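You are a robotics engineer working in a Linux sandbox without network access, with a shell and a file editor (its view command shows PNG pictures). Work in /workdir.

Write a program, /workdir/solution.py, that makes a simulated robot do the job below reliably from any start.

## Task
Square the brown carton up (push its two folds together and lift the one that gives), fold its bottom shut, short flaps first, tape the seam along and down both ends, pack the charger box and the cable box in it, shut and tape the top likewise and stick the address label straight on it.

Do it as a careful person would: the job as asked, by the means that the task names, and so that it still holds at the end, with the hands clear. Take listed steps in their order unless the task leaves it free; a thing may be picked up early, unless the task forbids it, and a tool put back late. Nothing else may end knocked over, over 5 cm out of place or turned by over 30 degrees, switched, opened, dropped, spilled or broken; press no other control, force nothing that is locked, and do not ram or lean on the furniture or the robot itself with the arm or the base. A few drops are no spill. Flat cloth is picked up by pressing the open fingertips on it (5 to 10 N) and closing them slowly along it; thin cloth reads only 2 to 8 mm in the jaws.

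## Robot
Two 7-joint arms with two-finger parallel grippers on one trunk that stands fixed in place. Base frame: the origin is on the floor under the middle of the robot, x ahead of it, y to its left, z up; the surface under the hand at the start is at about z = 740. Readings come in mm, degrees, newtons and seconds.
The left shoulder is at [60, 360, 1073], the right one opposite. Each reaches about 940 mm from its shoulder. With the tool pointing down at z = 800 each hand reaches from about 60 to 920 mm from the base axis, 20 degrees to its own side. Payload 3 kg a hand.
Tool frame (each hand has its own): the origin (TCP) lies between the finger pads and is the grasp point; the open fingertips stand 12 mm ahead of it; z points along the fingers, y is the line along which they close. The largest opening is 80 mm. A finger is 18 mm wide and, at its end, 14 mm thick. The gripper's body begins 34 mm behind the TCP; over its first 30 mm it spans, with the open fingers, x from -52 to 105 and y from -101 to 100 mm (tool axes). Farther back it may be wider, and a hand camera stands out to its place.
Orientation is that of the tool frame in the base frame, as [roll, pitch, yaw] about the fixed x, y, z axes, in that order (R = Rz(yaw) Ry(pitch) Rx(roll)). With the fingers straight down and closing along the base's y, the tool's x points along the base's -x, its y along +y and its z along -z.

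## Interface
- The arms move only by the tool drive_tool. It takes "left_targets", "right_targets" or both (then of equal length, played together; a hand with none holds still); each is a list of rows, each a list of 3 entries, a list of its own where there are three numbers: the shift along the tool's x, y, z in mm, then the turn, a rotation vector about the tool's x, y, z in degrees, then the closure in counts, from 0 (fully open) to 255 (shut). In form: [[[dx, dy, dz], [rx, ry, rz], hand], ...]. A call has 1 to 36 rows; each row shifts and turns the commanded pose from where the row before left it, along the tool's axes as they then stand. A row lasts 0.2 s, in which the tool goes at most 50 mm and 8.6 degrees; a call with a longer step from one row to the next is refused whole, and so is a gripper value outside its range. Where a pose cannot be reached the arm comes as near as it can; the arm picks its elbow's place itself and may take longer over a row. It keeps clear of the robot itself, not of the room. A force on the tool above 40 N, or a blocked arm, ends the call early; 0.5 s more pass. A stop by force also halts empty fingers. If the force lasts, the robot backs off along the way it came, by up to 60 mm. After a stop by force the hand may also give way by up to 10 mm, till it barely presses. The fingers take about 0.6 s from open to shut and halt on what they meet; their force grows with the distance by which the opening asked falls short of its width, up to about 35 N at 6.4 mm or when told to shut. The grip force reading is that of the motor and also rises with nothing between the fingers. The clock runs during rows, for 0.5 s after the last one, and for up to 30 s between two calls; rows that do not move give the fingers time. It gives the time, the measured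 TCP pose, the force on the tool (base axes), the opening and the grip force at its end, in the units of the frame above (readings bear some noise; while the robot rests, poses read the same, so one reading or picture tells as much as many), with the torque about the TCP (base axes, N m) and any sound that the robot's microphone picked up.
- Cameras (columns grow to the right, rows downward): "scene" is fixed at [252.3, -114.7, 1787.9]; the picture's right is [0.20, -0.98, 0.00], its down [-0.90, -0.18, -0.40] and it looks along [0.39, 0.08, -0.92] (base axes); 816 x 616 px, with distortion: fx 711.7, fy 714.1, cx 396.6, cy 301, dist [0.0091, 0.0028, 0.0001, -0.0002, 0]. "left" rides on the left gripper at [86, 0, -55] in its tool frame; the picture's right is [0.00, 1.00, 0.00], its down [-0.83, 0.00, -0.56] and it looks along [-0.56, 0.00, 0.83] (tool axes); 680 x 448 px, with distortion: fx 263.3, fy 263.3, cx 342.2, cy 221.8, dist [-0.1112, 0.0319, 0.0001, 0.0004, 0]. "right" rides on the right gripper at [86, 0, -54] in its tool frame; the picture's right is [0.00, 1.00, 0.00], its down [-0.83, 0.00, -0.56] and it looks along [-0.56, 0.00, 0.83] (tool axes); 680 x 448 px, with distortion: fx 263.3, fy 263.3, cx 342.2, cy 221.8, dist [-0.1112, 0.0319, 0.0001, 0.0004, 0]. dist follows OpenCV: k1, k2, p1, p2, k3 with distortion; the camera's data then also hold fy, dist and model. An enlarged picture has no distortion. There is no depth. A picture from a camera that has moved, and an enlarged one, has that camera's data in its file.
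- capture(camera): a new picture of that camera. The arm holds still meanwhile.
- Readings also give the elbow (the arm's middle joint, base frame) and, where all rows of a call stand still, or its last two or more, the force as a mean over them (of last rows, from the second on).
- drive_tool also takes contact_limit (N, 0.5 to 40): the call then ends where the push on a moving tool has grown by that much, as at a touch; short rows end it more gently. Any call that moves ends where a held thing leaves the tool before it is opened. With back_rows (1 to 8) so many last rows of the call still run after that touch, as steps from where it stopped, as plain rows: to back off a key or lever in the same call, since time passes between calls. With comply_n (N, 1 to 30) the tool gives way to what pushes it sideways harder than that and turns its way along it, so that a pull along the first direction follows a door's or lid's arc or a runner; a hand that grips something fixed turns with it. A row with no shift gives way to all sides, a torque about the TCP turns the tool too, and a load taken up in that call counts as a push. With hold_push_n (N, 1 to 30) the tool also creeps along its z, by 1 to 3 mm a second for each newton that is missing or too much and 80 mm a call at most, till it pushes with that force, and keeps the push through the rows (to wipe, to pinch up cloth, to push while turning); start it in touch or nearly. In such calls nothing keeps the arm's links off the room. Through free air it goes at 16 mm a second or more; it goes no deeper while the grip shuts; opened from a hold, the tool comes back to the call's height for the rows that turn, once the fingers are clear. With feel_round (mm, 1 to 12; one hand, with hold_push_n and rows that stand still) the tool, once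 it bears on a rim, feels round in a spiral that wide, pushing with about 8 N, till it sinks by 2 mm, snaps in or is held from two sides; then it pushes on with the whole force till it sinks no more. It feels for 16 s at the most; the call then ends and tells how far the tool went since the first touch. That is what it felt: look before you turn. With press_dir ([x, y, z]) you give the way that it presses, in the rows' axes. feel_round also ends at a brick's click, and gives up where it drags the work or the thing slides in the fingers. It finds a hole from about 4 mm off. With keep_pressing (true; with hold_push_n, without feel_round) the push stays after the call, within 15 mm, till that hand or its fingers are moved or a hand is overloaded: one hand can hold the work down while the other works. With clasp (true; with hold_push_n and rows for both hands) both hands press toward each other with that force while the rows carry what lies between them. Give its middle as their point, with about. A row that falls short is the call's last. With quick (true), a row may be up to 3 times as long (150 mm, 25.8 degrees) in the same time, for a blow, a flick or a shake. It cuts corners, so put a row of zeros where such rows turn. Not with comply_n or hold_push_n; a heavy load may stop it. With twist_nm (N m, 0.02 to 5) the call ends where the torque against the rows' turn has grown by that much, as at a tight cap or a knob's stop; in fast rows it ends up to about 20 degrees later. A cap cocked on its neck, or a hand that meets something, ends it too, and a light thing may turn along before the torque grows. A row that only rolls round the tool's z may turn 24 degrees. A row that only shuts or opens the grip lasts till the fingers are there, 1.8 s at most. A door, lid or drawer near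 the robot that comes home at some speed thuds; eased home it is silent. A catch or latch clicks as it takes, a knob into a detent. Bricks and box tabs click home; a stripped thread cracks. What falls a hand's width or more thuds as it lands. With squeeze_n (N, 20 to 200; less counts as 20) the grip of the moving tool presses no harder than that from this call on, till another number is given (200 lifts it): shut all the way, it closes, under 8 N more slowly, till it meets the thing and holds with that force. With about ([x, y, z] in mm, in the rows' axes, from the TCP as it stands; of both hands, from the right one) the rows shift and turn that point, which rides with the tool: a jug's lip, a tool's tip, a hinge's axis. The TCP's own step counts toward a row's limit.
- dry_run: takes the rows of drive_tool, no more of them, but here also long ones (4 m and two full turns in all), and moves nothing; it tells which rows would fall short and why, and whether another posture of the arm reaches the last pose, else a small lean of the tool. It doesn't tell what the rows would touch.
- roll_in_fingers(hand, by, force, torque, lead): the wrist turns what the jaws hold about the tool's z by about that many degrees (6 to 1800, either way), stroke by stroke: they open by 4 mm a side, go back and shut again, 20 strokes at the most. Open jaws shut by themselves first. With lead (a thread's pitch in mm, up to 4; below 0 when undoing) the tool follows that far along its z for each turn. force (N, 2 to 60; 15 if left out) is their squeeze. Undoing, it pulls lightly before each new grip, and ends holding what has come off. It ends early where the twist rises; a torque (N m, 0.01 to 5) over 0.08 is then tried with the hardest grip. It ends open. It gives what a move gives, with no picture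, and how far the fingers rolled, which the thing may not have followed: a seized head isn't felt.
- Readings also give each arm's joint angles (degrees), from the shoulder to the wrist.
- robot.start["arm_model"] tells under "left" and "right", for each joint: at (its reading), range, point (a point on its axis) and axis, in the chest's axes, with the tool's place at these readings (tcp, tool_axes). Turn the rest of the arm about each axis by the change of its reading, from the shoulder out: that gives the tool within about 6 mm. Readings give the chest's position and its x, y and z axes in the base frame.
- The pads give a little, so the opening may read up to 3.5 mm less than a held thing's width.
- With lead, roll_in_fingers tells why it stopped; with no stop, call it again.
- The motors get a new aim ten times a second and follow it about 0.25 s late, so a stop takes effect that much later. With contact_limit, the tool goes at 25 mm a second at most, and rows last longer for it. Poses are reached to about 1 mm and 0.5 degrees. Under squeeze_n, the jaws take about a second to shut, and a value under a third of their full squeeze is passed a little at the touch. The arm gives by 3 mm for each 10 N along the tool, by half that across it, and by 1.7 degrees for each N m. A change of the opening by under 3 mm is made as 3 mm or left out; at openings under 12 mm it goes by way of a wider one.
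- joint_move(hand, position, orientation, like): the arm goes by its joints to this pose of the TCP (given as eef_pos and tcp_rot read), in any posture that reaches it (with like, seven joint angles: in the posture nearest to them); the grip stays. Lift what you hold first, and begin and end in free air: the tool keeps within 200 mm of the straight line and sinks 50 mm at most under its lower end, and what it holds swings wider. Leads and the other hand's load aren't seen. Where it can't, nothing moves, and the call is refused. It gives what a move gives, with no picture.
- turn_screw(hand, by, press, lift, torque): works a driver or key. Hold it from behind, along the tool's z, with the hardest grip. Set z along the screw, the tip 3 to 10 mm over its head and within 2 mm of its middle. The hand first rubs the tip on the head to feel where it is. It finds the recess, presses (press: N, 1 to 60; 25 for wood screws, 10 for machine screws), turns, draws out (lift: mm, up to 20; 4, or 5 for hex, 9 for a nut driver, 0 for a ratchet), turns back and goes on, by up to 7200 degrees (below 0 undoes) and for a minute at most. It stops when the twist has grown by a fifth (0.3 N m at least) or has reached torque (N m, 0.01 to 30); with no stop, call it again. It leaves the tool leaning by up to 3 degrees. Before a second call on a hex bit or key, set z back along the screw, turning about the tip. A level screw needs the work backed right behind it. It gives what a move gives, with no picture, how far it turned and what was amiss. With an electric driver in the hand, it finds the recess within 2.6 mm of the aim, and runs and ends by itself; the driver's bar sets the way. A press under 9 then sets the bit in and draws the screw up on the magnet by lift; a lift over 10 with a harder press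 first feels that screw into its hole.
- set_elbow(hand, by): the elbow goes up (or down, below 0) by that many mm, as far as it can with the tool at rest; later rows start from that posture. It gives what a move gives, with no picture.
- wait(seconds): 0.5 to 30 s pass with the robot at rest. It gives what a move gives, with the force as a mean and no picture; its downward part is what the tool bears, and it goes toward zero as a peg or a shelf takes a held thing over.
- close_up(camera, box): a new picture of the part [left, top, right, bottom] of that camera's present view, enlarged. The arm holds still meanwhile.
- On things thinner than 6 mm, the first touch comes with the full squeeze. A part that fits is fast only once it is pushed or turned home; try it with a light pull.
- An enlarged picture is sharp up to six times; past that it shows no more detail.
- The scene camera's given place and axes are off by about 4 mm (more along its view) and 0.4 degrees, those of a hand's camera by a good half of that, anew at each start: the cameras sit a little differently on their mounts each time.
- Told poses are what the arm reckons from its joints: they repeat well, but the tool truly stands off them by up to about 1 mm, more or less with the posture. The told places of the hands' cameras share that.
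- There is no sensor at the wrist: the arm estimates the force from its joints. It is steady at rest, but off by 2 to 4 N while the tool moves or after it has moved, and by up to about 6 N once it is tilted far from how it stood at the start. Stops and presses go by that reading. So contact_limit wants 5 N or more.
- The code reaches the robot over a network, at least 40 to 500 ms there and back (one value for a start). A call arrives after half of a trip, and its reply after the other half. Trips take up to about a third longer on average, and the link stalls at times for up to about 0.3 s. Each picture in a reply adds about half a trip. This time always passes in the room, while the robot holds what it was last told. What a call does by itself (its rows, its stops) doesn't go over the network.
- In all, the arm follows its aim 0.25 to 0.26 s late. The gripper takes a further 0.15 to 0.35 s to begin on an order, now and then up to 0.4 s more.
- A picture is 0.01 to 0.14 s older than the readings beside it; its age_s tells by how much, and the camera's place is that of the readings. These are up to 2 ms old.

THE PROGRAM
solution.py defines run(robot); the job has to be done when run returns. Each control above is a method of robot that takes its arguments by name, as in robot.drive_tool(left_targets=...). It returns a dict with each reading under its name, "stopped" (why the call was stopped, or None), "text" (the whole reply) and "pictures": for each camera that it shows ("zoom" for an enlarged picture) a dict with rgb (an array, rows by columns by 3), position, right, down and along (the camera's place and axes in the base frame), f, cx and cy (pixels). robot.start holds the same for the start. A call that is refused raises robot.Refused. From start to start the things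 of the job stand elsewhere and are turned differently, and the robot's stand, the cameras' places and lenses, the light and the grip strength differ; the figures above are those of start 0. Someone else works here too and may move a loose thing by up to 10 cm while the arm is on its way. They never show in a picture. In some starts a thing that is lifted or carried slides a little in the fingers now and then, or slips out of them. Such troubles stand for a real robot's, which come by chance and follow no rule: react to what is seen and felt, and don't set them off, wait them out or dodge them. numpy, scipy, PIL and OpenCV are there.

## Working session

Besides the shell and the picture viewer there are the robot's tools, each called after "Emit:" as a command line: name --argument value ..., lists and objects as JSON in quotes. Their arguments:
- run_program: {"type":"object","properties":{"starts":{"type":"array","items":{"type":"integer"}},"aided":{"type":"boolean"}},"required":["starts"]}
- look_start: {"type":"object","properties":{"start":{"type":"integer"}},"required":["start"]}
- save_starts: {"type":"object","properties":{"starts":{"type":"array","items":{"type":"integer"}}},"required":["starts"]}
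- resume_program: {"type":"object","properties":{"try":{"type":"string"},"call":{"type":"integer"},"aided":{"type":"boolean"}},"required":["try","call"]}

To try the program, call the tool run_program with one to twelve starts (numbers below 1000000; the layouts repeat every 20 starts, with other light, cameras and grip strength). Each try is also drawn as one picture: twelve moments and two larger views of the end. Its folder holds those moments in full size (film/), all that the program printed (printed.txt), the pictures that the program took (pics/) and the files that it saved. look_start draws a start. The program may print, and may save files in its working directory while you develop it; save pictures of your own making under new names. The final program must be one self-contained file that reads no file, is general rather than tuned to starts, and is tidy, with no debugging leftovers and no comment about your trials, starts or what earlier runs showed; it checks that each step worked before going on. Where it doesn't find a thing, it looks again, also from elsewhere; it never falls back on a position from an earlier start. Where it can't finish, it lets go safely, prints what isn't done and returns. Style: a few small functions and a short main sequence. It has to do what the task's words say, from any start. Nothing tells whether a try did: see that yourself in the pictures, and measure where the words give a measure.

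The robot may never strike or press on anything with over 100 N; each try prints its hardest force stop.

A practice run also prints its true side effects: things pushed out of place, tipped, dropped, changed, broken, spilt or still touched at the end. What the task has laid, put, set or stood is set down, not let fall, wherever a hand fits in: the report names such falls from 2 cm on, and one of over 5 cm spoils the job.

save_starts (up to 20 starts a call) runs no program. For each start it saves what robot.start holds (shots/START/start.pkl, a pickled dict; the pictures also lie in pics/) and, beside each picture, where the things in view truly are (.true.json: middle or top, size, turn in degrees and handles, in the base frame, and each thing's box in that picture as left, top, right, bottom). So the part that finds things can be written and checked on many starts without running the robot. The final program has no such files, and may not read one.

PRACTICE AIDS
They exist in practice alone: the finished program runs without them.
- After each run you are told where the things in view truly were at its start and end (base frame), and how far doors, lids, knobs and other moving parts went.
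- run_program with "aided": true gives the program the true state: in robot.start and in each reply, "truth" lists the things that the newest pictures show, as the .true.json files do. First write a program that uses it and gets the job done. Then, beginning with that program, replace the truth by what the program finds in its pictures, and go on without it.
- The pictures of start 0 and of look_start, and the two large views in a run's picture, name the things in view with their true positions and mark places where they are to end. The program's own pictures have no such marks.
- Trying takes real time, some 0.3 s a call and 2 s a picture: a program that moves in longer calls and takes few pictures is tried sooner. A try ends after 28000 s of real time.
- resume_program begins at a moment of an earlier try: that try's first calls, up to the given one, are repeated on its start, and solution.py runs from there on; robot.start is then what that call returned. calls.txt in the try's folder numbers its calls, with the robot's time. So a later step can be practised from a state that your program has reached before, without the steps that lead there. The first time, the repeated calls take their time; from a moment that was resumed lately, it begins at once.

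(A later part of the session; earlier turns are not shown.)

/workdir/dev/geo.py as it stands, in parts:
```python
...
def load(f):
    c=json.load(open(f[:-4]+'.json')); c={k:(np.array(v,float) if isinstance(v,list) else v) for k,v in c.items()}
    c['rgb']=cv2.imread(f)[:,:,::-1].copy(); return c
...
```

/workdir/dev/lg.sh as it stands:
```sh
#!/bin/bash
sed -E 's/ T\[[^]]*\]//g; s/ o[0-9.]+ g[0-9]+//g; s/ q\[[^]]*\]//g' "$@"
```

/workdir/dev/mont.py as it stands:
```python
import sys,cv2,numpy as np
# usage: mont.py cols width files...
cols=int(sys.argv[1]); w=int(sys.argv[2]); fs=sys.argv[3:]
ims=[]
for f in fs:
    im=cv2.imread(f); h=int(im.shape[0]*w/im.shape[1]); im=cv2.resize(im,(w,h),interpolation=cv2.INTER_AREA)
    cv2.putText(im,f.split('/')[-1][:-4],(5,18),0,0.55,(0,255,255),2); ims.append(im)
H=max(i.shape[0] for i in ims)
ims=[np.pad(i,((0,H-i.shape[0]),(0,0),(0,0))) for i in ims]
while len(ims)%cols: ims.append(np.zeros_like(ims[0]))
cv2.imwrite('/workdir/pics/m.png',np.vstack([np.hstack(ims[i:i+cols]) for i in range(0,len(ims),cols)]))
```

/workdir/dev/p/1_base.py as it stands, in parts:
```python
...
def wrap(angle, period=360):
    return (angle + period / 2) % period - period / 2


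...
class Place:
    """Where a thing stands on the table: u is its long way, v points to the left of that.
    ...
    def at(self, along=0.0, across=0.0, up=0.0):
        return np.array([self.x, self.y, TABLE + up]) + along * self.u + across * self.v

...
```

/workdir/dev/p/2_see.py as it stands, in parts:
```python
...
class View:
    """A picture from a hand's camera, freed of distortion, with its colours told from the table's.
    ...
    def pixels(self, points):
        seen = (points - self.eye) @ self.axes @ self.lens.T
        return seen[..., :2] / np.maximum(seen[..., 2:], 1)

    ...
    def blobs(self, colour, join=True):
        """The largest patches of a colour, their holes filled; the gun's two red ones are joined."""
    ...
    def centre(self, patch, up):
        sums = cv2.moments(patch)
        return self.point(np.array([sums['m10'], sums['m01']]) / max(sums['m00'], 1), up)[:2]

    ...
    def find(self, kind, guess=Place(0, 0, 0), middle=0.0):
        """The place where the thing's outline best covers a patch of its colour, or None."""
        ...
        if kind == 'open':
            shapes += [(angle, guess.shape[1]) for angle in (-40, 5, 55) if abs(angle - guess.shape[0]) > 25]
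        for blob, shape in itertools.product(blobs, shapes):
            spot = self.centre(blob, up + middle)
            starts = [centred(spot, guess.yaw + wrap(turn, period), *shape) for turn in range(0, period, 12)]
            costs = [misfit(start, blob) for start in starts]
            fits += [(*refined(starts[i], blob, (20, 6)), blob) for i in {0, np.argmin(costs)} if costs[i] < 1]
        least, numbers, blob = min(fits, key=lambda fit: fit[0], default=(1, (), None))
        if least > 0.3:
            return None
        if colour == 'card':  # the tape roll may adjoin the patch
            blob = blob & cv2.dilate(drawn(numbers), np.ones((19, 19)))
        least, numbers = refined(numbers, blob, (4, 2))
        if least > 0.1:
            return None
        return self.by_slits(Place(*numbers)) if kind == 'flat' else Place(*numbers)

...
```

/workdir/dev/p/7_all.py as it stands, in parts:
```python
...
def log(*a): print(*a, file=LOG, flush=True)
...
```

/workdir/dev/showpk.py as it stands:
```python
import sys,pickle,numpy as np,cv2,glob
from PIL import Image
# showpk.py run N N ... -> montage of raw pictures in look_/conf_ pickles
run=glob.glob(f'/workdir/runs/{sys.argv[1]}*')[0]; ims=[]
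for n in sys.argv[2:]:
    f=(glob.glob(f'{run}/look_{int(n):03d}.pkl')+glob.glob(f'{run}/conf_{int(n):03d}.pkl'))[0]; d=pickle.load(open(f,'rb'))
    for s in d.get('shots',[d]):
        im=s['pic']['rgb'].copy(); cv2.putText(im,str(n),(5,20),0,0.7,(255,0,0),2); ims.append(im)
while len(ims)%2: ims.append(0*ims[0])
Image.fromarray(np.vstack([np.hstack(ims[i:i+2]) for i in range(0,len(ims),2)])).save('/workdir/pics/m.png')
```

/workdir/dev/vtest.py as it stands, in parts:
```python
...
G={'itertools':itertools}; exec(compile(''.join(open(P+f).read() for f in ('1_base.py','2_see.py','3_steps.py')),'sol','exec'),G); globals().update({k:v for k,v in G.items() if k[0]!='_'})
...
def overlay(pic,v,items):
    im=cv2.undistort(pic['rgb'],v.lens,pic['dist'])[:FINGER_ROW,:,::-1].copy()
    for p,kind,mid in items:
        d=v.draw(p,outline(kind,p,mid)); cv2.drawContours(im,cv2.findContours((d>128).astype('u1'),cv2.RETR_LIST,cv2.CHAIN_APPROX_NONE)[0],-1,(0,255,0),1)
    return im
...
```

```bash
cd /workdir/runs; sed -n '1,45p' 067_start223/log.txt | sed -E 's/ T\[[^]]*\]//g' | cut -c1-260
```

```text
== 0 finding the things @0
#1 t2 survey:544 L[542,110,1194] F[2,-1,-1] o79.9 g0 q[16,-4,11,106,0,78,27] R[550,-400,1195] F[-1,1,-1] o79.9 g0 q[-4,-13,-1,114,0,78,-5]
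#4 t10 survey:544 L[598,220,1182] F[-1,0,-1] o79.9 g0 q[10,-5,5,110,-1,69,15] R[606,-300,1184] F[0,0,1] o79.9 g0 q[1,-6,5,110,0,70,7]
#7 t14 survey:552 R[430,-380,1119] F[2,0,0] o79.9 g0 q[-2,-34,-1,144,0,70,-3]
== 1 moving one box out of the way @7
#8 t16 look:1346 L[598,22,974] F[2,2,1] o79.9 g0 q[21,20,12,107,-7,51,37]
@9 t16 l charger 614,23,-43,0 iou 0.97
#10 t20 pick_box:596 L[613,22,870] F[1,1,0] o76.2 g0 q[16,33,17,105,-14,44,-4]
#11 t21 pick_box:597 L[613,22,820] F[2,0,-2] o76.2 g0 q[17,38,16,104,-15,40,-2]
#12 t23 pick_box:597 L[613,22,770] F[1,0,0] o76.2 g0 q[18,44,14,102,-17,36,-1]
  lower left -> 0.0
?13 confirm pick_box charger 17262 1659 ratio 10.41
#14 t26 pick_box:600 L[614,22,771] F[-1,1,0] o50.7 g35 q[18,44,14,102,-17,36,-1]
#15 t28 pick_box:604 L[613,23,860] F[1,-1,-1] o50.7 g35 q[16,34,17,105,-14,43,-4]
#16 t30 set_box_down:609 L[425,244,860] F[2,0,-1] o50.7 g35 q[7,-2,11,159,1,22,17]
#17 t31 set_box_down:610 L[425,245,800] F[0,-1,-1] o50.7 g35 q[8,11,8,158,-7,11,22]
#18 t32 set_box_down:610 L[425,245,797] F[1,1,-1] o50.7 g35 q[8,12,8,158,-8,11,23] stopped in row 3 (left hand): the force on the tool changed by as much as was asked; the commanded pose now lies on the row's line, as far along as the tool got
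  lower left -> 26.7
HITCH ['park_box:656', 'set_box_down:611'] something is in the way of the box
#20 t35 back_off:272 R[430,-380,1130] F[1,0,-1] o79.9 g0 q[-2,-34,-1,142,0,71,-3]
#21 t36 withdraw:265 R[430,-380,1120] F[0,0,1] o79.9 g0 q[-2,-34,-1,144,0,70,-3]
#22 t39 back_off:272 L[425,244,1020] F[1,0,-1] o50.7 g35 q[8,-26,10,153,6,53,13]
#23 t41 set_box_down:609 L[613,23,860] F[2,0,1] o50.7 g35 q[17,34,16,105,-13,43,-4]
#24 t43 set_box_down:610 L[613,22,799] F[2,0,-1] o50.3 g35 q[18,40,14,103,-15,38,-3]
#25 t45 set_box_down:610 L[614,22,780] F[0,0,-2] o50.3 g35 q[19,43,13,103,-15,36,-2] stopped in row 6 (left hand): the force on the tool changed by as much as was asked; the commanded pose now lies on the row's line, as far along as the tool got
  lower left -> 10.5
#26 t47 set_box_down:612 L[614,22,780] F[0,0,-1] o67.3 g0 q[19,43,13,103,-15,36,-2]
#27 t48 set_box_down:613 L[613,23,860] F[0,-1,-1] o67.3 g0 q[17,34,16,105,-13,43,-4]
#28 t51 withdraw:265 L[430,329,1120] F[0,0,-3] o67.3 g0 q[0,-34,4,144,3,70,2]
#29 t55 look:1346 L[599,24,975] F[2,0,0] o67.3 g0 q[13,21,21,107,-11,51,39]
@30 t55 l charger 612,21,-44,0 iou 0.97
#31 t58 pick_box:596 L[612,22,870] F[0,0,1] o76.5 g0 q[9,34,25,104,-19,45,0]
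#32 t60 pick_box:597 L[612,21,820] F[2,1,1] o76.5 g0 q[10,40,23,104,-22,41,1]
#33 t63 pick_box:597 L[612,20,770] F[1,2,0] o76.5 g0 q[12,46,20,102,-24,37,2]
  lower left -> 0.0
?34 confirm pick_box charger 17455 1954 ratio 8.93
#35 t65 pick_box:600 L[612,20,770] F[1,0,-1] o50.7 g35 q[13,45,20,102,-24,37,3]
#36 t66 pick_box:604 L[612,21,860] F[1,1,-1] o50.7 g34 q[9,36,25,104,-21,45,1]
#37 t69 set_box_down:609 L[425,244,861] F[2,-1,-2] o50.7 g34 q[-4,-2,22,160,1,22,17]
#38 t71 set_box_down:610 L[425,244,800] F[1,0,0] o50.7 g34 q[-2,11,16,158,-16,12,30]
#39 t73 set_box_down:610 L[425,244,796] F[2,2,1] o50.7 g35 q[-1,12,15,158,-18,11,30] stopped in row 3 (left hand): the force on the tool changed by as much as was asked; the commanded pose now lies on the row's line, as far along as the tool got
  lower left -> 26.5
HITCH ['park_box:656', 'set_box_down:611'] something is in the way of the box
#41 t75 back_off:272 R[430,-380,1130] F[0,1,-1] o79.9 g0 q[-2,-34,-1,142,0,71,-3]
#42 t76 withdraw:265 R[430,-380,1120] F[0,0,1] o79.9 g0 q[-2,-34,-1,144,0,70,-3]
```

```bash
cd /workdir/runs; sed -n '/== 9/,$p' 067_start225/log.txt | ../dev/lg.sh | grep -v "bear\|back_off\|withdraw" | cut -c1-170 | sed -n '6,75p'
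```

```text
?145 confirm fold_long_flaps open 86617 71771 ratio 1.21
#146 t373 fold_long_flaps:965 L[476,-1,928] F[-3,0,4] R[466,-67,928] F[1,0,6]
#147 t376 fold_long_flaps:966 L[471,-29,927] F[-5,-1,18] R[466,-67,927] F[1,0,8]
#148 t377 fold_long_flaps:968 R[449,-170,1056] F[1,1,-2]
#150 t382 fold_long_flaps:970 R[430,-380,1119] F[0,1,-2]
#151 t384 look:1346 R[649,-419,1073] F[0,-1,-1]
@152 t384 r gun 686,-414,22,0 iou 0.95
#153 t388 grip_gun:996 R[651,-446,916] F[1,0,0]
#154 t389 grip_gun:997 R[651,-446,826] F[2,0,0]
#155 t392 grip_gun:997 R[651,-446,766] F[1,-1,1]
  lower right -> 0.0
?156 confirm take_gun gun 38746 24061 ratio 1.61
#157 t396 grip_gun:1001 R[651,-446,766] F[2,-1,0]
#160 t399 raise_gun:1026 R[501,-427,767] F[2,0,-4]
#161 t403 raise_gun:1028 R[547,-524,898] F[0,0,-6]
  sag -> -0.65
#163 t412 lay_tape:1161 L[471,-29,927] F[-5,-1,21] R[768,-73,1020] F[1,1,-7]
#164 t415 lay_tape:1164 L[471,-29,927] F[-6,-1,21] R[746,-71,1054] F[8,-1,-7] heard: rip, rip
#165 t418 lay_tape:1167 L[471,-29,928] F[-2,0,3] R[744,-69,1083] F[0,2,-2] heard: snap stopped in row 7 (right hand): the held thing left the tool; the commanded pose is 
HITCH ['shut_and_tape:1197', 'lay_tape:1167', 'roll:1152'] stopped in row 7 (right hand): the held thing left the tool; the commanded pose is now the measured one
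#175 t443 look:1346 R[521,-280,1263] F[0,0,-1]
@176 t443 r gun 792,-205,100,90 iou 0.13
#177 t447 look:1346 R[699,-206,1062] F[1,0,0]
@178 t447 r gun 790,-203,102,90 iou 0.09
#179 t452 grip_gun:996 R[792,-218,985] F[0,0,-1]
#180 t453 grip_gun:997 R[792,-218,895] F[0,0,-1]
#181 t457 grip_gun:997 R[792,-217,835] F[0,0,-1]
  lower right -> 0.0
#182 t460 grip_gun:1001 R[792,-217,835] F[0,0,-1]
#183 t462 grip_gun:1004 R[792,-217,835] F[0,0,-1]
HITCH ['shut_and_tape:1187', 'recover_gun:1106', 'bring:740'] the tape gun is not in the jaws
#189 t475 look:1346 R[521,-280,1263] F[0,-1,-2]
@190 t475 r gun 791,-206,100,90 iou 0.13
#191 t479 look:1346 R[699,-206,1062] F[1,0,-2]
@192 t479 r gun 791,-204,101,90 iou 0.10
#193 t484 grip_gun:996 R[793,-218,985] F[1,-1,-1]
#194 t485 grip_gun:997 R[793,-218,894] F[0,0,-2]
#195 t489 grip_gun:997 R[794,-218,835] F[0,-1,0]
  lower right -> 0.0
#196 t491 grip_gun:1001 R[794,-218,835] F[0,-1,0]
#197 t494 grip_gun:1004 R[794,-218,835] F[0,-1,0]
HITCH ['shut_and_tape:1187', 'recover_gun:1106', 'bring:740'] the tape gun is not in the jaws
#203 t507 look:1346 R[520,-280,1263] F[1,-1,-2]
@204 t507 r gun 792,-205,100,90 iou 0.13
#205 t511 look:1346 R[699,-206,1061] F[0,-2,-1]
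@206 t511 r gun 790,-203,102,90 iou 0.10
#207 t516 grip_gun:996 R[792,-218,984] F[0,-2,-2]
#208 t518 grip_gun:997 R[793,-217,894] F[1,0,-2]
#209 t521 grip_gun:997 R[792,-218,834] F[-1,-2,0]
  lower right -> 0.0
#210 t524 grip_gun:1001 R[792,-218,834] F[-1,-2,0]
#211 t527 grip_gun:1004 R[792,-218,834] F[-1,-2,0]
HITCH ['shut_and_tape:1187', 'recover_gun:1106', 'bring:740'] the tape gun is not in the jaws
#217 t540 look:1346 R[521,-280,1263] F[0,0,-2]
@218 t540 r gun 791,-204,100,90 iou 0.13
#219 t544 look:1346 R[698,-204,1060] F[0,-1,-2]
@220 t544 r gun 790,-203,101,90 iou 0.09
#221 t549 grip_gun:996 R[793,-216,984] F[0,-2,0]
#222 t551 grip_gun:997 R[793,-217,893] F[1,-1,-2]
#223 t554 grip_gun:997 R[792,-216,834] F[0,-1,-1]
  lower right -> 0.0
#224 t557 grip_gun:1001 R[793,-216,834] F[0,-1,-1]
#225 t559 grip_gun:1004 R[793,-216,834] F[0,-1,-1]
HITCH ['shut_and_tape:1187', 'recover_gun:1106', 'bring:740'] the tape gun is not in the jaws
#232 t573 look:1346 R[520,-280,1264] F[-1,-1,-1]
@233 t573 r gun 791,-204,100,90 iou 0.13
#234 t578 look:1346 R[698,-205,1062] F[1,0,0]
@235 t578 r gun 790,-202,101,90 iou 0.09
#236 t583 grip_gun:996 R[793,-217,985] F[-1,0,-1]
#237 t584 grip_gun:997 R[793,-217,895] F[0,-1,-1]
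```

```bash
cd /workdir/dev; python showpk.py 067_start225 176 178; cp ../pics/m.png ../pics/m1.png; grep "^#182\|^#165\|^#196" ../runs/067_start225/log.txt | cut -c1-330; ls ../runs/067_start225/film ../runs/067_start223/film | tr '\n' ' '; python mont.py 2 800 ../pics/m1.png $(ls ../runs/067_start225/film/11*) $(ls ../runs/067_start223/film/11*) $(ls ../runs/067_start223/pics/*left.png | head -3 | tail -1)
```

```text
#165 t418 lay_tape:1167 L[471,-29,928] F[-2,0,3] T[-0.1,0.0,0.0] o0.0 g22 q[-7,18,43,131,79,38,-134] R[744,-69,1083] F[0,2,-2] T[0.2,0.1,-0.2] o0.0 g26 q[-22,38,41,95,84,59,71] heard: snap stopped in row 7 (right hand): the held thing left the tool; the commanded pose is now the measured one
#182 t460 grip_gun:1001 R[792,-217,835] F[0,0,-1] T[0.1,-0.1,0.0] o0.0 g25 q[12,52,-1,74,1,54,89]
#196 t491 grip_gun:1001 R[794,-218,835] F[0,-1,0] T[0.1,-0.1,-0.0] o0.0 g25 q[15,52,-6,74,6,54,87]
../runs/067_start223/film: 00_0s.png 01_23s.png 02_41s.png 03_60s.png 04_79s.png 05_97s.png 06_110s.png 07_132s.png 08_154s.png 09_185s.png 10_218s.png 11_245s.png  ../runs/067_start225/film: 00_0s.png 01_28s.png 02_55s.png 03_84s.png 04_111s.png 05_141s.png 06_183s.png 07_236s.png 08_299s.png 09_403s.png 10_505s.png 11_603s.png 
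```

View /workdir/pics/m.png

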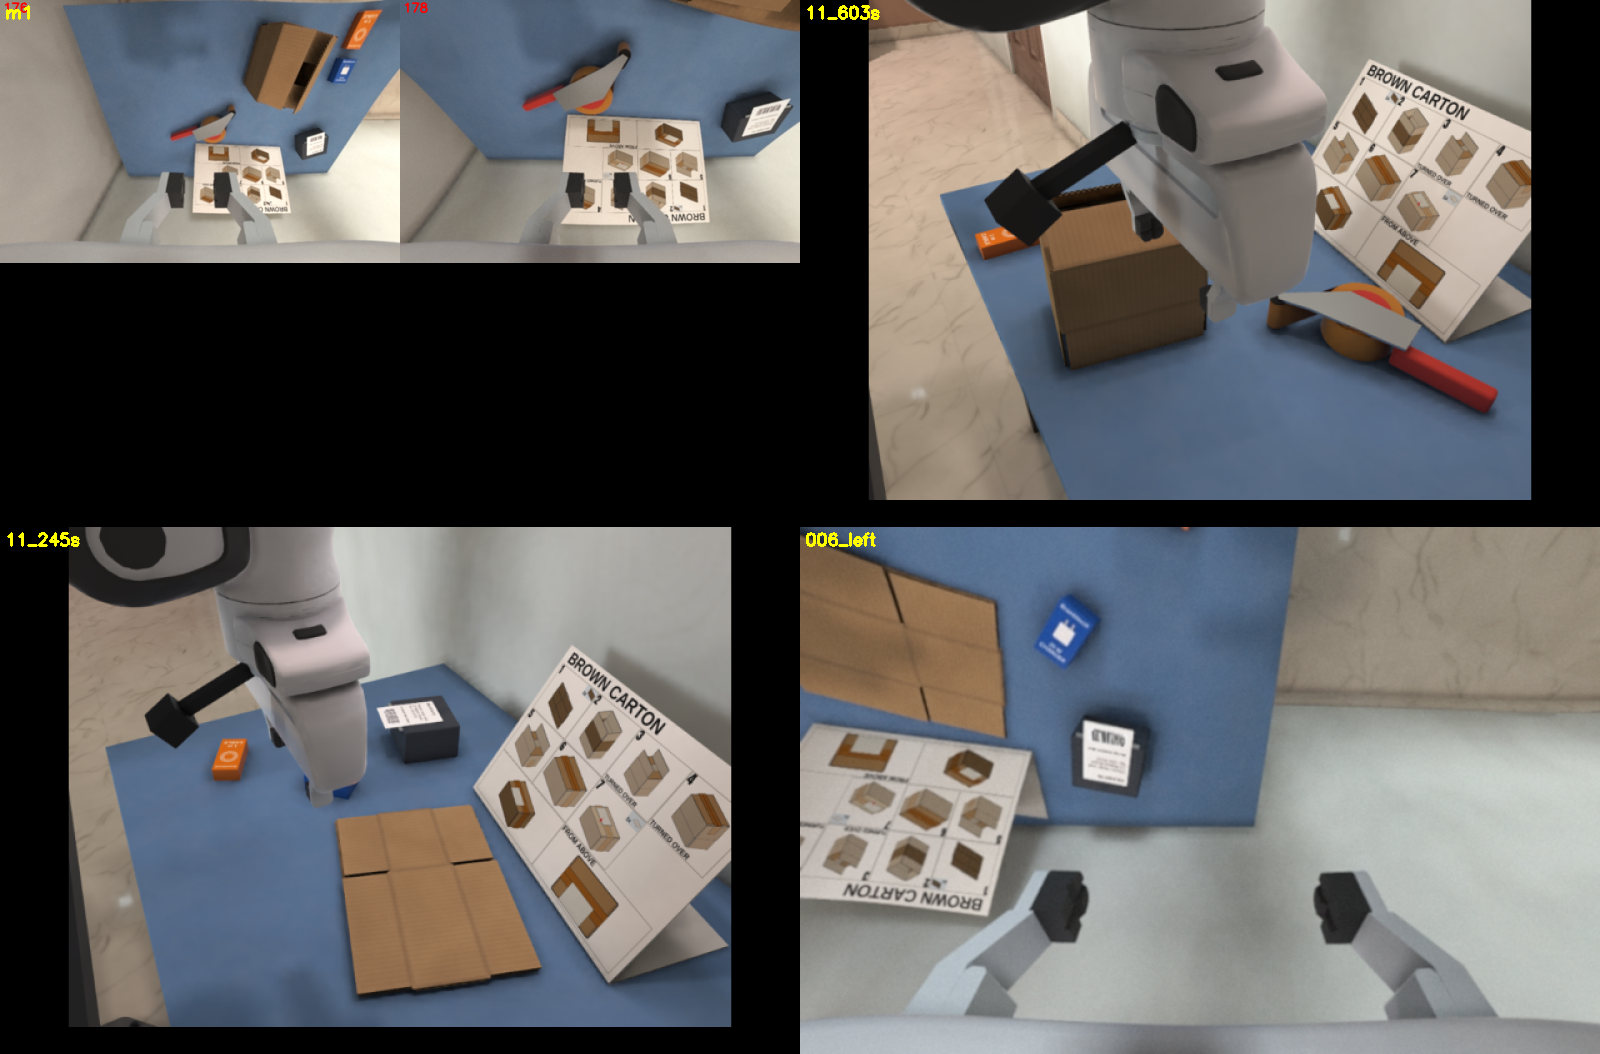

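```bash
cd /workdir/dev; python - <<'E'
import pickle,glob
for f in sorted(glob.glob('/workdir/runs/067_start223/state_*'))[-1:]:
    print({k:[round(x) for x in v] for k,v in pickle.load(open(f,'rb'))[1].items()})
E
cat t7.py | head -30; python showpk.py 067_start223 2 3 5 6
```

```text
{'flat': [636, -275, 252], 'gun': [583, -626, -6, 0], 'label': [790, 61, -14], 'charger': [613, 23, -43, 0], 'cable': [819, -427, 79, 90], 'carton': [636, -275, 252]}
from vtest import *
ims=[]
for f in sys.argv[1:]:
    r,n=f.split(':'); d=pickle.load(open(glob.glob(f'/workdir/runs/{r}*/look_{int(n):03d}.pkl')[0],'rb')); v=View(d['pic'],d['offset'])
    im=overlay(d['pic'],v,[])
    for c,col in (('orange',(0,255,0)),('red',(255,255,0)),('blue',(255,0,255))): cv2.drawContours(im,cv2.findContours(v.masks[c].astype('u1'),cv2.RETR_LIST,cv2.CHAIN_APPROX_NONE)[0],-1,col,1)
    cv2.putText(im,f,(3,14),0,.5,(0,255,255)); ims.append(im)
ims+=[0*ims[0]]*(len(ims)%2)
cv2.imwrite('/workdir/pics/m.png',np.vstack([np.hstack(ims[i:i+2]) for i in range(0,len(ims),2)]))
```

View /workdir/pics/m.png

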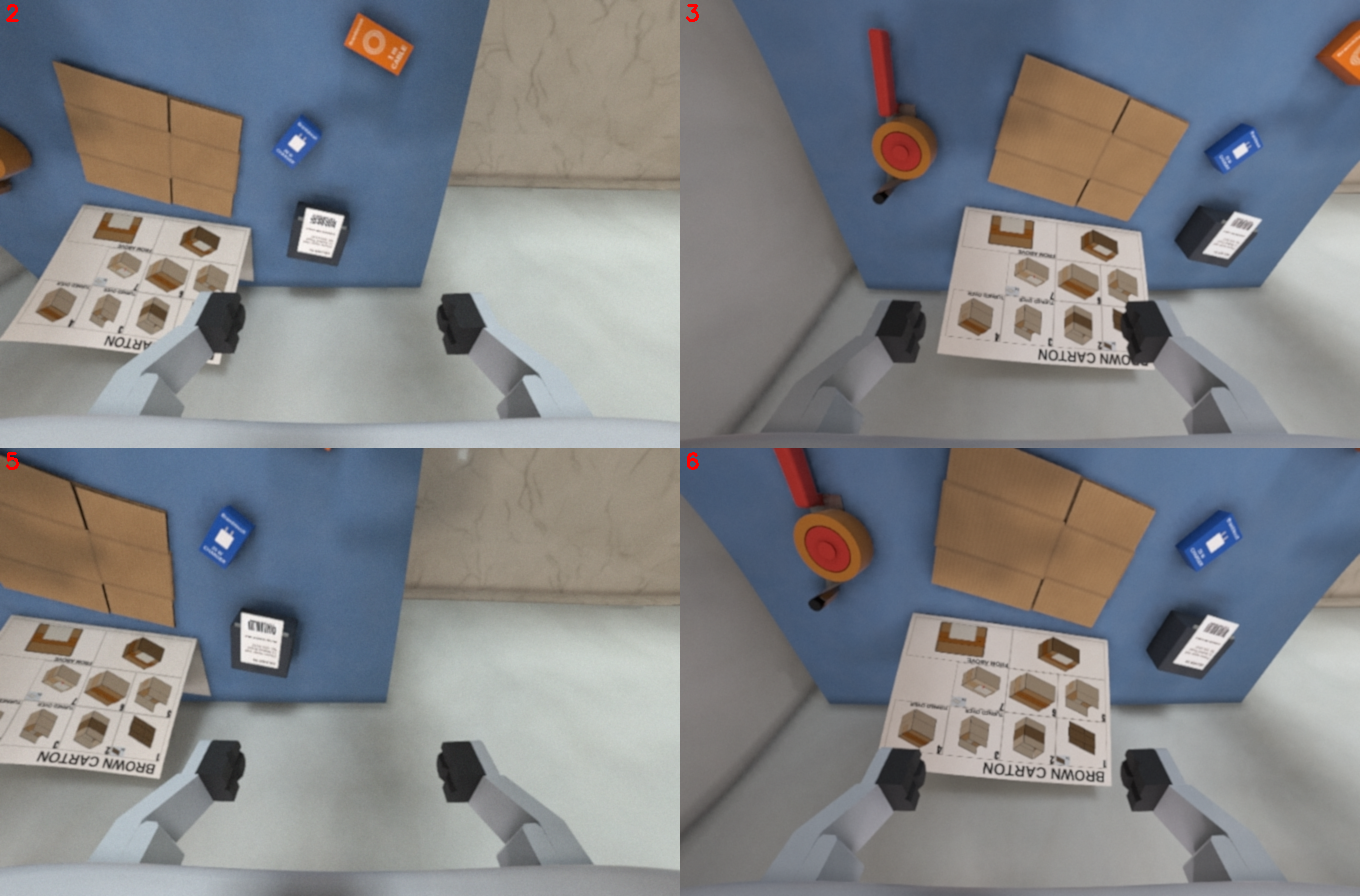

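```bash
cd /workdir/dev; cat vtest.py | head -30; python - <<'E'
from vtest import *
d=pickle.load(open('/workdir/runs/067_start223/look_002.pkl','rb')); v=View(d['pic'],d['offset'])
rgb=cv2.undistort(d['pic']['rgb'],v.lens,d['pic']['dist'])
r,g,b=cv2.split(np.log(cv2.GaussianBlur(rgb.astype(np.float32),(0,0),0.7)+4))
red=r-g-v.tone[0]; blue=b-g-v.tone[1]
ys,xs=np.nonzero(v.masks['orange']|v.masks['red']); m=(xs>330)&(ys<90)
print(v.tone, np.percentile(red[ys[m],xs[m]],[10,50,90]), np.percentile(blue[ys[m],xs[m]],[10,50,90]), np.median(rgb[ys[m],xs[m]],axis=0), v.masks['orange'][:90,330:].sum(), v.masks['red'][:90,330:].sum())
print([ (b.sum()//255, v.centre(b,20).round()) for b in v.blobs('orange')])
E
python t7.py 067_start223:2 067_start223:5 067_start225:176 067_start225:178
```

```text
import sys,glob,json,time,pickle; sys.path.insert(0,'/workdir/dev')
import numpy as np,cv2,itertools
from geo import load
P='/workdir/dev/p/'
G={'itertools':itertools}; exec(compile(''.join(open(P+f).read() for f in ('1_base.py','2_see.py','3_steps.py')),'sol','exec'),G); globals().update({k:v for k,v in G.items() if k[0]!='_'})
def truth(n):
    T={}
    for f in glob.glob(f'/workdir/shots/{n}/pics/*.true.json'):
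        for v in json.load(open(f)).values():
            if isinstance(v,list): T.update({t['name']:t for t in v if isinstance(t,dict)})
    o={}
    for k,nm,d in (('charger','charger box',90),('cable','cable box',90),('label','address label',90),('gun','red tape gun',0)):
        if nm in T: o[k]=Place(*T[nm]['centre'][:2],T[nm]['yaw']+d)
    if 'brown carton' in T: t=T['brown carton']; p=np.array(t['centre'])+70*heading(t['yaw']); o['flat']=Place(p[0],p[1],t['yaw'])
    return o
def overlay(pic,v,items):
    im=cv2.undistort(pic['rgb'],v.lens,pic['dist'])[:FINGER_ROW,:,::-1].copy()
    for p,kind,mid in items:
        d=v.draw(p,outline(kind,p,mid)); cv2.drawContours(im,cv2.findContours((d>128).astype('u1'),cv2.RETR_LIST,cv2.CHAIN_APPROX_NONE)[0],-1,(0,255,0),1)
    return im
if __name__=='__main__':
    for n in range(20):
        T=truth(n); s=f'{n:2d}'
        for cam in ('left','right'):
            v=View(load(glob.glob(f'/workdir/shots/{n}/pics/*_{cam}.png')[0])); s+=' |'
            for k,t in T.items():
                pts=v.pixels(t.at()+np.vstack(outline(k,(),0))@np.array([t.u,t.v,Z]))
                if (pts<0).any() or pts[:,0].max()>680 or pts[:,1].max()>295: continue
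                p=v.find(k)
                s+=f' {k[:3]} '+('NONE' if p is None else f'{p.x-t.x:.1f},{p.y-t.y:.1f},{wrap(p.yaw-t.yaw,360 if k=="gun" else 180):.1f}')+f'({100*v.misfit:.0f})'
[np.float32(-0.23117399), np.float32(0.23698425), np.float32(4.6977415)] [0.6 0.8 0.9] [-1.5 -0.9 -0.6] [195. 102.  47.] 2534 0
[(np.uint64(2983), array([451., 165.])), (np.uint64(851), array([ 817., -451.])), (np.uint64(232), array([ 853., -267.]))]
```

View /workdir/pics/m.png

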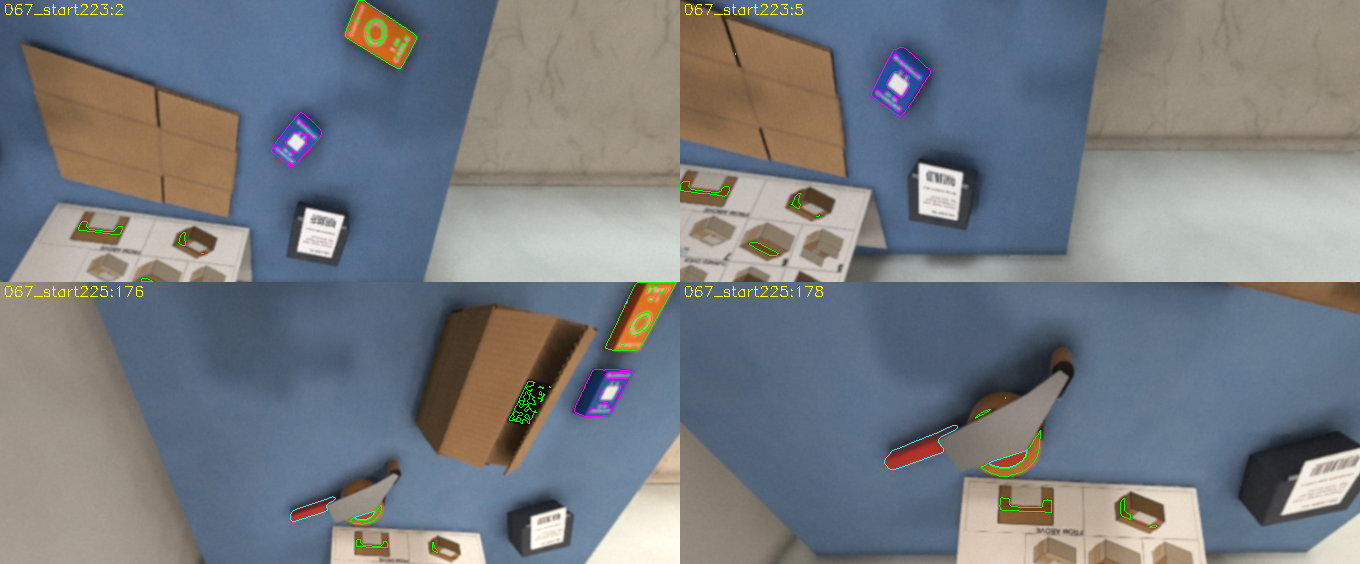

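```bash
cd /workdir/dev; cat > t30.py <<'E'
from vtest import *
import re
for n in range(20):
    T={}
    for f in glob.glob(f'/workdir/shots/{n}/pics/*.true.json'):
        for v in json.load(open(f)).values():
            if isinstance(v,list): T.update({t['name']:t for t in v if isinstance(t,dict)})
    print(n,*[f"{k[:5]} {np.round(T[k]['centre'][:2]).astype(int).tolist()} {T[k]['yaw']:.0f}" for k in ('charger box','cable box','leaflet') if k in T])
E
python t30.py; cat > t31.py <<'E'
from vtest import *
src=open(P+'2_see.py').read().replace("        if least > 0.3:\n","        self.m=[least]\n        if least > 0.5:\n").replace("        if least > 0.1:\n","        self.m.append(least)\n        if least > 0.5:\n")
exec(src,G); View=G['View']
for f in sorted(sum([glob.glob(f'/workdir/runs/{r}*/look_*.pkl') for r in sys.argv[1:]],[])):
    d=pickle.load(open(f,'rb'))
    if d.get('kind')!='gun' or (d['found'] and d['found'][3]==0): continue
    v=View(d['pic'],d['offset']); p=v.find('gun',Place(0,0,d['yaw']))
    t=[t for t in d.get('truth') or [] if isinstance(t,dict) and t.get('name')=='red tape gun']
    print(f[14:-4], d['found'] and np.round(d['found']), '->', p and np.round([p.x,p.y,wrap(p.yaw),*p.shape]), np.round(v.m,2), t and (np.round(t[0]['centre']),t[0].get('yaw')))
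E
python t31.py 056 057 058 059 064 067 | cut -c1-170
```

```text
0 charg [569, 279] 1 cable [619, 157] -54
1 charg [653, 101] -41 cable [710, 241] -124 leafl [979, -169] -91
2 charg [693, -116] -159 cable [649, 62] 147 leafl [882, -258] -99
3 charg [616, 23] 47 cable [456, 166] 154 leafl [893, -335] -99
4 charg [738, -102] -131 cable [573, 122] -129
5 charg [717, 146] 157 cable [605, 235] -81
6 charg [702, -45] 81 cable [649, 147] -76
7 charg [544, -63] 44 cable [656, 88] 119
8 charg [671, 39] -14 cable [580, 174] 94
9 charg [603, 125] 133 cable [490, 240] -102
10 charg [675, 171] -16 cable [578, 282] -177
11 charg [524, 29] -130 cable [668, -18] 81 leafl [910, -196] -94
12 charg [635, -15] -5 cable [591, 129] 128
13 charg [599, 78] -46 cable [597, 228] 134
14 charg [671, 66] -154 cable [504, 129] 124
15 charg [636, -27] 107 cable [625, 155] 114
16 charg [678, -17] -112 cable [555, 198] -86
17 charg [745, 94] -85 cable [757, 239] 6
18 charg [480, 192] -118 cable [508, 335] -173
19 charg [685, 84] 145 cable [565, 226] 127
056_start100/look_131 [ 672. -163.   32.  116.] -> [ 671. -163.   32.  180.] [0. 0.] []
056_start100/look_144 [ 671. -164.   31.   94.] -> [ 494. -235. -149.  180.] [0.1 0.1] (array([ 670., -165.,  767.]), 33.0)
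056_start100/look_153 None -> [ 547. -406.    1.  180.] [0. 0.] (array([ 546., -408.,  767.]), 2.0)
056_start100/look_155 [ 545. -407.    1.  106.] -> [ 545. -407.    1.  180.] [0. 0.] []
056_start100/look_157 None -> [ 547. -406.    1.  180.] [0. 0.] (array([ 546., -408.,  767.]), 2.0)
056_start100/look_159 [ 545. -407.    2.  102.] -> [ 545. -407.    2.  180.] [0. 0.] []
056_start100/look_161 [ 545. -406.    1.   82.] -> [ 547. -406.    1.  180.] [0. 0.] (array([ 546., -408.,  767.]), 2.0)
056_start100/look_175 [ 527. -374.    4.    9.] -> [ 527. -374.    4.    0.] [0. 0.] (array([ 524., -376.,  769.]), 3.0)
056_start100/look_210 [ 569. -414.   29.  -31.] -> [ 569. -414.   29.    0.] [0. 0.] []
056_start100/look_254 [ 646. -373.   30.   13.] -> [ 646. -372.   30.    0.] [0. 0.] []
056_start100/look_256 [ 646. -371.   30.   -1.] -> [ 646. -371.   30.    0.] [0. 0.] (array([ 644., -373.,  769.]), 29.0)
056_start100/look_271 [ 548. -422.   19.    4.] -> [ 547. -423.   19.    0.] [0. 0.] []
056_start100/look_273 [ 549. -421.   19.  -15.] -> [ 549. -421.   19.    0.] [0. 0.] (array([ 546., -423.,  769.]), 18.0)
056_start100/look_287 [ 546. -420.   13.   -2.] -> [ 546. -419.   13.    0.] [0. 0.] []
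056_start100/look_289 [ 547. -418.   13.    0.] -> [ 548. -418.   13.    0.] [0. 0.] (array([ 544., -420.,  769.]), 12.0)
056_start100/look_291 [ 547. -418.   13.   -4.] -> [ 548. -418.   13.    0.] [0. 0.] (array([ 544., -420.,  769.]), 12.0)
057_start110/look_199 None -> [ 909. -427.  -25.  180.] [0.4 0.4] []
057_start110/look_214 None -> [ 820. -375.   -7.  180.] [0.3 0.3] (array([ 735., -342.,  789.]), 161.0)
057_start110/look_216 None -> [ 907. -434.  -31.  180.] [0.3 0.3] []
057_start110/look_218 None -> [ 731. -349.  158.    0.] [0.3 0.3] []
057_start110/look_220 None -> [ 899. -433.  -32.  180.] [0.3 0.3] []
057_start110/look_229 None -> [ 912. -426.  -24.  180.] [0.4 0.4] []
057_start110/look_233 None -> [ 821. -375.   -7.  180.] [0.3 0.3] (array([ 735., -342.,  789.]), 161.0)
057_start110/look_235 None -> [ 909. -434.  -31.  180.] [0.3 0.3] []
057_start110/look_237 None -> [ 732. -349.  157.    0.] [0.3 0.3] []
057_start110/look_239 None -> [ 899. -433.  -32.  180.] [0.3 0.3] []
057_start110/look_248 None -> [ 912. -424.  -23.  180.] [0.4 0.4] []
057_start110/look_252 None -> [ 820. -373.   -6.  180.] [0.3 0.3] (array([ 735., -342.,  789.]), 161.0)
057_start110/look_254 None -> [ 908. -435.  -31.  180.] [0.3 0.3] []
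057_start110/look_256 None -> [ 732. -349.  157.    0.] [0.3 0.3] []
057_start110/look_258 None -> [ 900. -432.  -32.  180.] [0.3 0.3] []
057_start110/look_267 None -> [ 915. -421.  -21.  180.] [0.4 0.4] []
057_start110/look_271 None -> [ 820. -375.   -7.  180.] [0.3 0.3] (array([ 735., -342.,  789.]), 161.0)
057_start110/look_273 None -> [ 907. -435.  -32.  180.] [0.3 0.3] []
057_start110/look_275 None -> [ 732. -348.  157.    0.] [0.3 0.3] []
057_start110/look_277 None -> [ 901. -433.  -31.  180.] [0.3 0.3] []
059_start113/look_248 [ 415. -270.  173.   90.] -> [ 636. -321.  -10.  180.] [0.3 0.3] []
059_start113/look_263 [ 417. -267.  172.   90.] -> [ 648. -329.  -15.  180.] [0.3 0.3] (array([ 463., -278.,  789.]), 172.0)
059_start113/look_454 [ 386. -393.  129.  180.] -> [ 386. -393.  129.  180.] [0. 0.] []
059_start113/look_456 [ 386. -393.  128.  180.] -> [ 386. -393.  128.  180.] [0.1 0.1] (array([ 386., -392.,  767.]), 129.0)
059_start113/look_466 [ 545. -410.   37.  180.] -> [ 545. -410.   37.  180.] [0. 0.] (array([ 548., -410.,  767.]), 38.0)
059_start113/look_476 [ 544. -410.   -1.  180.] -> [ 544. -410.   -1.  180.] [0. 0.] (array([ 547., -411.,  767.]), 0.0)
059_start114/look_144 [ 662. -216. -172.   90.] -> [ 896. -210.    3.  180.] [0.3 0.3] []
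059_start114/look_158 [ 661. -220. -171.   90.] -> [ 900. -199.    9.  180.] [0.2 0.2] (array([ 706., -215.,  789.]), -173.0)
059_start114/look_366 [ 367. -224.  173.   90.] -> [ 586. -276.  -12.  180.] [0.3 0.3] []
059_start114/look_380 [ 368. -220.  171.   90.] -> [ 604. -278.  -11.  180.] [0.3 0.3] (array([ 415., -233.,  789.]), 171.0)
059_start115/look_144 None -> [1059. -154.  -16.  180.] [0.3 0.3] []
059_start115/look_161 [ 841. -123.  175.   90.] -> [ 943. -130.  160.    0.] [0.3 0.3] (array([ 832., -129.,  815.]), 167.0)
059_start115/look_163 [1082. -248.  -53.   90.] -> [ 961. -140.  159.    0.] [0.3 0.3] (array([ 832., -129.,  815.]), 167.0)
059_start115/look_165 [1022. -195.  -43.   90.] -> [ 915. -109.  167.    0.] [0.3 0.3] (array([ 832., -129.,  815.]), 167.0)
059_start115/look_172 None -> [1060. -152.  -16.  180.] [0.3 0.3] []
059_start115/look_179 [ 842. -123.  176.   90.] -> [ 943. -129.  160.    0.] [0.3 0.3] (array([ 832., -129.,  815.]), 167.0)
059_start115/look_181 [1083. -247.  -52.   90.] -> [ 961. -140.  159.    0.] [0.3 0.3] (array([ 832., -129.,  815.]), 167.0)
059_start115/look_183 [1022. -195.  -43.   90.] -> [ 916. -109.  167.    0.] [0.3 0.3] (array([ 832., -129.,  815.]), 167.0)
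059_start115/look_190 None -> [1061. -150.  -15.  180.] [0.3 0.3] []
059_start115/look_197 [ 841. -123.  175.   90.] -> [ 942. -130.  160.    0.] [0.3 0.3] (array([ 832., -129.,  815.]), 167.0)
059_start115/look_199 [1084. -247.  -51.   90.] -> [ 961. -141.  158.    0.] [0.3 0.3] (array([ 832., -129.,  815.]), 167.0)
059_start115/look_201 [1022. -195.  -43.   90.] -> [ 915. -110.  167.    0.] [0.3 0.3] (array([ 832., -129.,  815.]), 167.0)
059_start115/look_209 None -> [1059. -153.  -17.  180.] [0.3 0.3] []
059_start115/look_216 [ 842. -124.  175.   90.] -> [ 943. -130.  160.    0.] [0.3 0.3] (array([ 832., -129.,  815.]), 167.0)
059_start115/look_218 [1083. -247.  -52.   90.] -> [ 962. -141.  158.    0.] [0.3 0.3] (array([ 832., -129.,  815.]), 167.0)
059_start115/look_220 [1023. -195.  -43.   90.] -> [ 916. -110.  167.    0.] [0.3 0.3] (array([ 832., -129.,  815.]), 167.0)
059_start115/look_227 [ 805. -127. -172.   90.] -> [ 924. -110.  167.    0.] [0.3 0.3] (array([ 832., -129.,  815.]), 167.0)
059_start115/look_229 [ 806. -127. -172.   90.] -> [ 924. -111.  167.    0.] [0.3 0.3] (array([ 832., -129.,  815.]), 167.0)
059_start127/look_201 [ 589. -237.  176.   90.] -> [ 815. -281.  -11.  180.] [0.3 0.3] []
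059_start127/look_215 [ 590. -239.  176.   90.] -> [ 828. -277.   -7.  180.] [0.3 0.3] (array([ 637., -245.,  789.]), 175.0)
059_start127/look_302 [ 651. -271.  175.   90.] -> [ 882. -317.  -10.  180.] [0.3 0.3] []
059_start127/look_316 [ 649. -271.  175.   90.] -> [ 886. -314.   -8.  180.] [0.3 0.3] (array([ 696., -279.,  789.]), 175.0)
059_start127/look_502 [ 523. -238. -179.   90.] -> [ 749. -261.   -6.  180.] [0.3 0.2] []
059_start127/look_517 [ 525. -241. -178.   90.] -> [ 767. -252.    1.  180.] [0.3 0.3] (array([ 572., -242.,  789.]), -179.0)
059_start129/look_143 None -> [1044. -160.  -14.  180.] [0.3 0.3] []
059_start129/look_158 [ 657. -123.  175.   90.] -> [ 919. -145.  -14.    0.] [0.1 0.1] []
059_start129/look_162 [ 808. -126.  167.   90.] -> [ 915. -148.  153.    0.] [0.3 0.3] (array([ 810., -131.,  815.]), 165.0)
059_start129/look_164 [ 886. -241. -137.   90.] -> [ 938. -147.  156.    0.] [0.3 0.3] (array([ 810., -131.,  815.]), 165.0)
059_start129/look_171 None -> [1043. -159.  -14.  180.] [0.3 0.3] []
059_start129/look_176 [ 658. -124.  175.   90.] -> [ 919. -141.  -12.    0.] [0.1 0.1] []
059_start129/look_180 [ 808. -126.  167.   90.] -> [ 915. -148.  153.    0.] [0.3 0.3] (array([ 810., -131.,  815.]), 165.0)
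059_start129/look_182 [ 886. -241. -137.   90.] -> [ 938. -146.  156.    0.] [0.3 0.3] (array([ 810., -131.,  815.]), 165.0)
059_start129/look_189 None -> [1045. -160.  -14.  180.] [0.3 0.3] []
059_start129/look_194 [ 658. -122.  175.   90.] -> [ 920. -140.  -12.    0.] [0.1 0.1] []
059_start129/look_198 [ 807. -125.  168.   90.] -> [ 915. -146.  154.    0.] [0.3 0.3] (array([ 810., -131.,  815.]), 165.0)
059_start129/look_200 [ 886. -241. -137.   90.] -> [ 937. -147.  156.    0.] [0.3 0.3] (array([ 810., -131.,  815.]), 165.0)
059_start129/look_207 None -> [1043. -158.  -14.  180.] [0.3 0.3] []
059_start129/look_212 [ 659. -124.  175.   90.] -> [ 920. -137.  -11.    0.] [0.1 0.1] []
059_start129/look_216 [ 808. -126.  167.   90.] -> [ 916. -148.  153.    0.] [0.3 0.3] (array([ 810., -131.,  815.]), 165.0)
059_start129/look_218 [ 886. -241. -137.   90.] -> [ 938. -146.  156.    0.] [0.3 0.3] (array([ 810., -131.,  815.]), 165.0)
059_start129/look_225 None -> [1041. -158.  -13.  180.] [0.3 0.3] []
059_start129/look_230 [ 658. -122.  175.   90.] -> [ 919. -142.  -12.    0.] [0.1 0.1] []
059_start129/look_234 [ 807. -125.  169.   90.] -> [ 915. -145.  155.    0.] [0.3 0.3] (array([ 810., -131.,  815.]), 165.0)
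059_start129/look_236 [ 886. -241. -137.   90.] -> [ 936. -147.  156.    0.] [0.3 0.3] (array([ 810., -131.,  815.]), 165.0)
059_start131/look_146 [ 615. -230.  174.   90.] -> [ 841. -279.  -12.  180.] [0.3 0.3] []
059_start131/look_160 [ 615. -232.  175.   90.] -> [ 852. -277.   -9.  180.] [0.3 0.3] (array([ 661., -239.,  789.]), 175.0)
059_start131/look_248 [ 602. -275.  171.   90.] -> [ 824. -335.  -14.  180.] [0.3 0.3] []
059_start131/look_266 [ 602. -274.  171.   90.] -> [ 838. -330.   -9.  180.] [0.3 0.3] (array([ 648., -285.,  789.]), 171.0)
059_start131/look_355 [ 565. -536.  -19.   90.] -> [ 366. -449.  159.  180.] [0.2 0.2] []
059_start131/look_357 [ 578. -545.  -20.   90.] -> [ 379. -459.  161.  180.] [0.2 0.2] (array([ 537., -531.,  786.]), -18.0)
059_start131/look_367 [ 476. -437.  -21.  180.] -> [ 476. -437.  -21.  180.] [0. 0.] (array([ 479., -440.,  767.]), -20.0)
059_start131/look_369 [ 476. -437.  -20.  180.] -> [ 476. -437.  -20.  180.] [0. 0.] (array([ 479., -440.,  767.]), -20.0)
059_start131/look_379 [ 544. -408.   -1.  180.] -> [ 544. -408.   -1.  180.] [0. 0.] (array([ 549., -411.,  767.]), 0.0)
059_start131/look_439 [ 363. -267.  171.   90.] -> [ 583. -318.   -9.  180.] [0.3 0.3] []
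059_start131/look_453 [ 366. -267.  172.   90.] -> [ 603. -322.  -10.  180.] [0.3 0.3] (array([ 412., -277.,  789.]), 172.0)
064_start202/look_164 [ 622. -380.  -85.   90.] -> [ 612. -344.  -81.  180.] [0.3 0.3] []
064_start202/look_166 [ 623. -381.  -84.   90.] -> [ 617. -344.  -78.  180.] [0.4 0.4] []
067_start225/look_176 [ 792. -205.  100.   90.] -> [ 847. -451.  -66.  180.] [0.2 0.2] []
067_start225/look_178 [ 790. -203.  102.   90.] -> [ 809. -266.  111.  180.] [0.1 0.1] []
067_start225/look_190 [ 791. -206.  100.   90.] -> [ 847. -449.  -66.  180.] [0.2 0.2] []
067_start225/look_192 [ 791. -204.  101.   90.] -> [ 809. -266.  111.  180.] [0.1 0.1] []
067_start225/look_204 [ 792. -205.  100.   90.] -> [ 846. -449.  -66.  180.] [0.2 0.2] []
067_start225/look_206 [ 790. -203.  102.   90.] -> [ 809. -267.  112.  180.] [0.1 0.1] []
067_start225/look_218 [ 791. -204.  100.   90.] -> [ 846. -450.  -67.  180.] [0.2 0.2] []
067_start225/look_220 [ 790. -203.  101.   90.] -> [ 809. -267.  112.  180.] [0.1 0.1] []
067_start225/look_233 [ 791. -204.  100.   90.] -> [ 846. -450.  -67.  180.] [0.2 0.2] []
067_start225/look_235 [ 790. -202.  101.   90.] -> [ 808. -266.  112.  180.] [0.1 0.1] []
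```

```bash
cd /workdir/dev; cat > t32.py <<'E'
from vtest import *
src=open(P+'2_see.py').read().replace("        if least > 0.3:\n","        self.m=[least]\n        if least > 0.5:\n").replace("        if least > 0.1:\n","        self.m.append(least)\n        if least > 0.5:\n")
exec(src,G); View=G['View']; ims=[]
for f in sys.argv[1:]:
    r,n=f.split(':'); d=pickle.load(open(glob.glob(f'/workdir/runs/{r}*/look_{int(n):03d}.pkl')[0],'rb')); v=View(d['pic'],d['offset']); p=v.find('gun',Place(0,0,d['yaw']))
    print(f,[f'{x:.3f}' for x in v.m],np.round([p.x,p.y,p.yaw,*p.shape]),v.eye.round())
    im=overlay(d['pic'],v,[(p,'gun',0)]); c=v.pixels(p.at(0,0,30)).astype(int); x,y=np.clip(c[0]-130,0,420),np.clip(c[1]-100,0,82)
    ims.append(cv2.resize(im[y:y+200,x:x+260],None,fx=2,fy=2,interpolation=cv2.INTER_CUBIC))
ims+=[0*ims[0]]*(-len(ims)%3)
cv2.imwrite('/workdir/pics/m.png',np.vstack([np.hstack(ims[i:i+3]) for i in range(0,len(ims),3)]))
E
python t32.py 067_start225:178 059_start113:456 059_start131:369 056_start100:144 064_start202:166 059_start129:162
```

```text
067_start225:178 ['0.138', '0.138'] [ 809. -266.  111.  180.] [ 602. -202. 1097.]
059_start113:456 ['0.084', '0.083'] [ 386. -393.  128.  180.] [ 262. -392. 1130.]
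059_start131:369 ['0.009', '0.009'] [ 476. -437.  -20.  180.] [ 361. -435. 1127.]
056_start100:144 ['0.126', '0.126'] [ 494. -235.  211.  180.] [ 557. -160. 1098.]
064_start202:166 ['0.370', '0.368'] [ 617. -344.  -78.  180.] [ 501. -377. 1129.]
059_start129:162 ['0.309', '0.309'] [ 915. -148.  153.    0.] [ 729. -125. 1076.]
```

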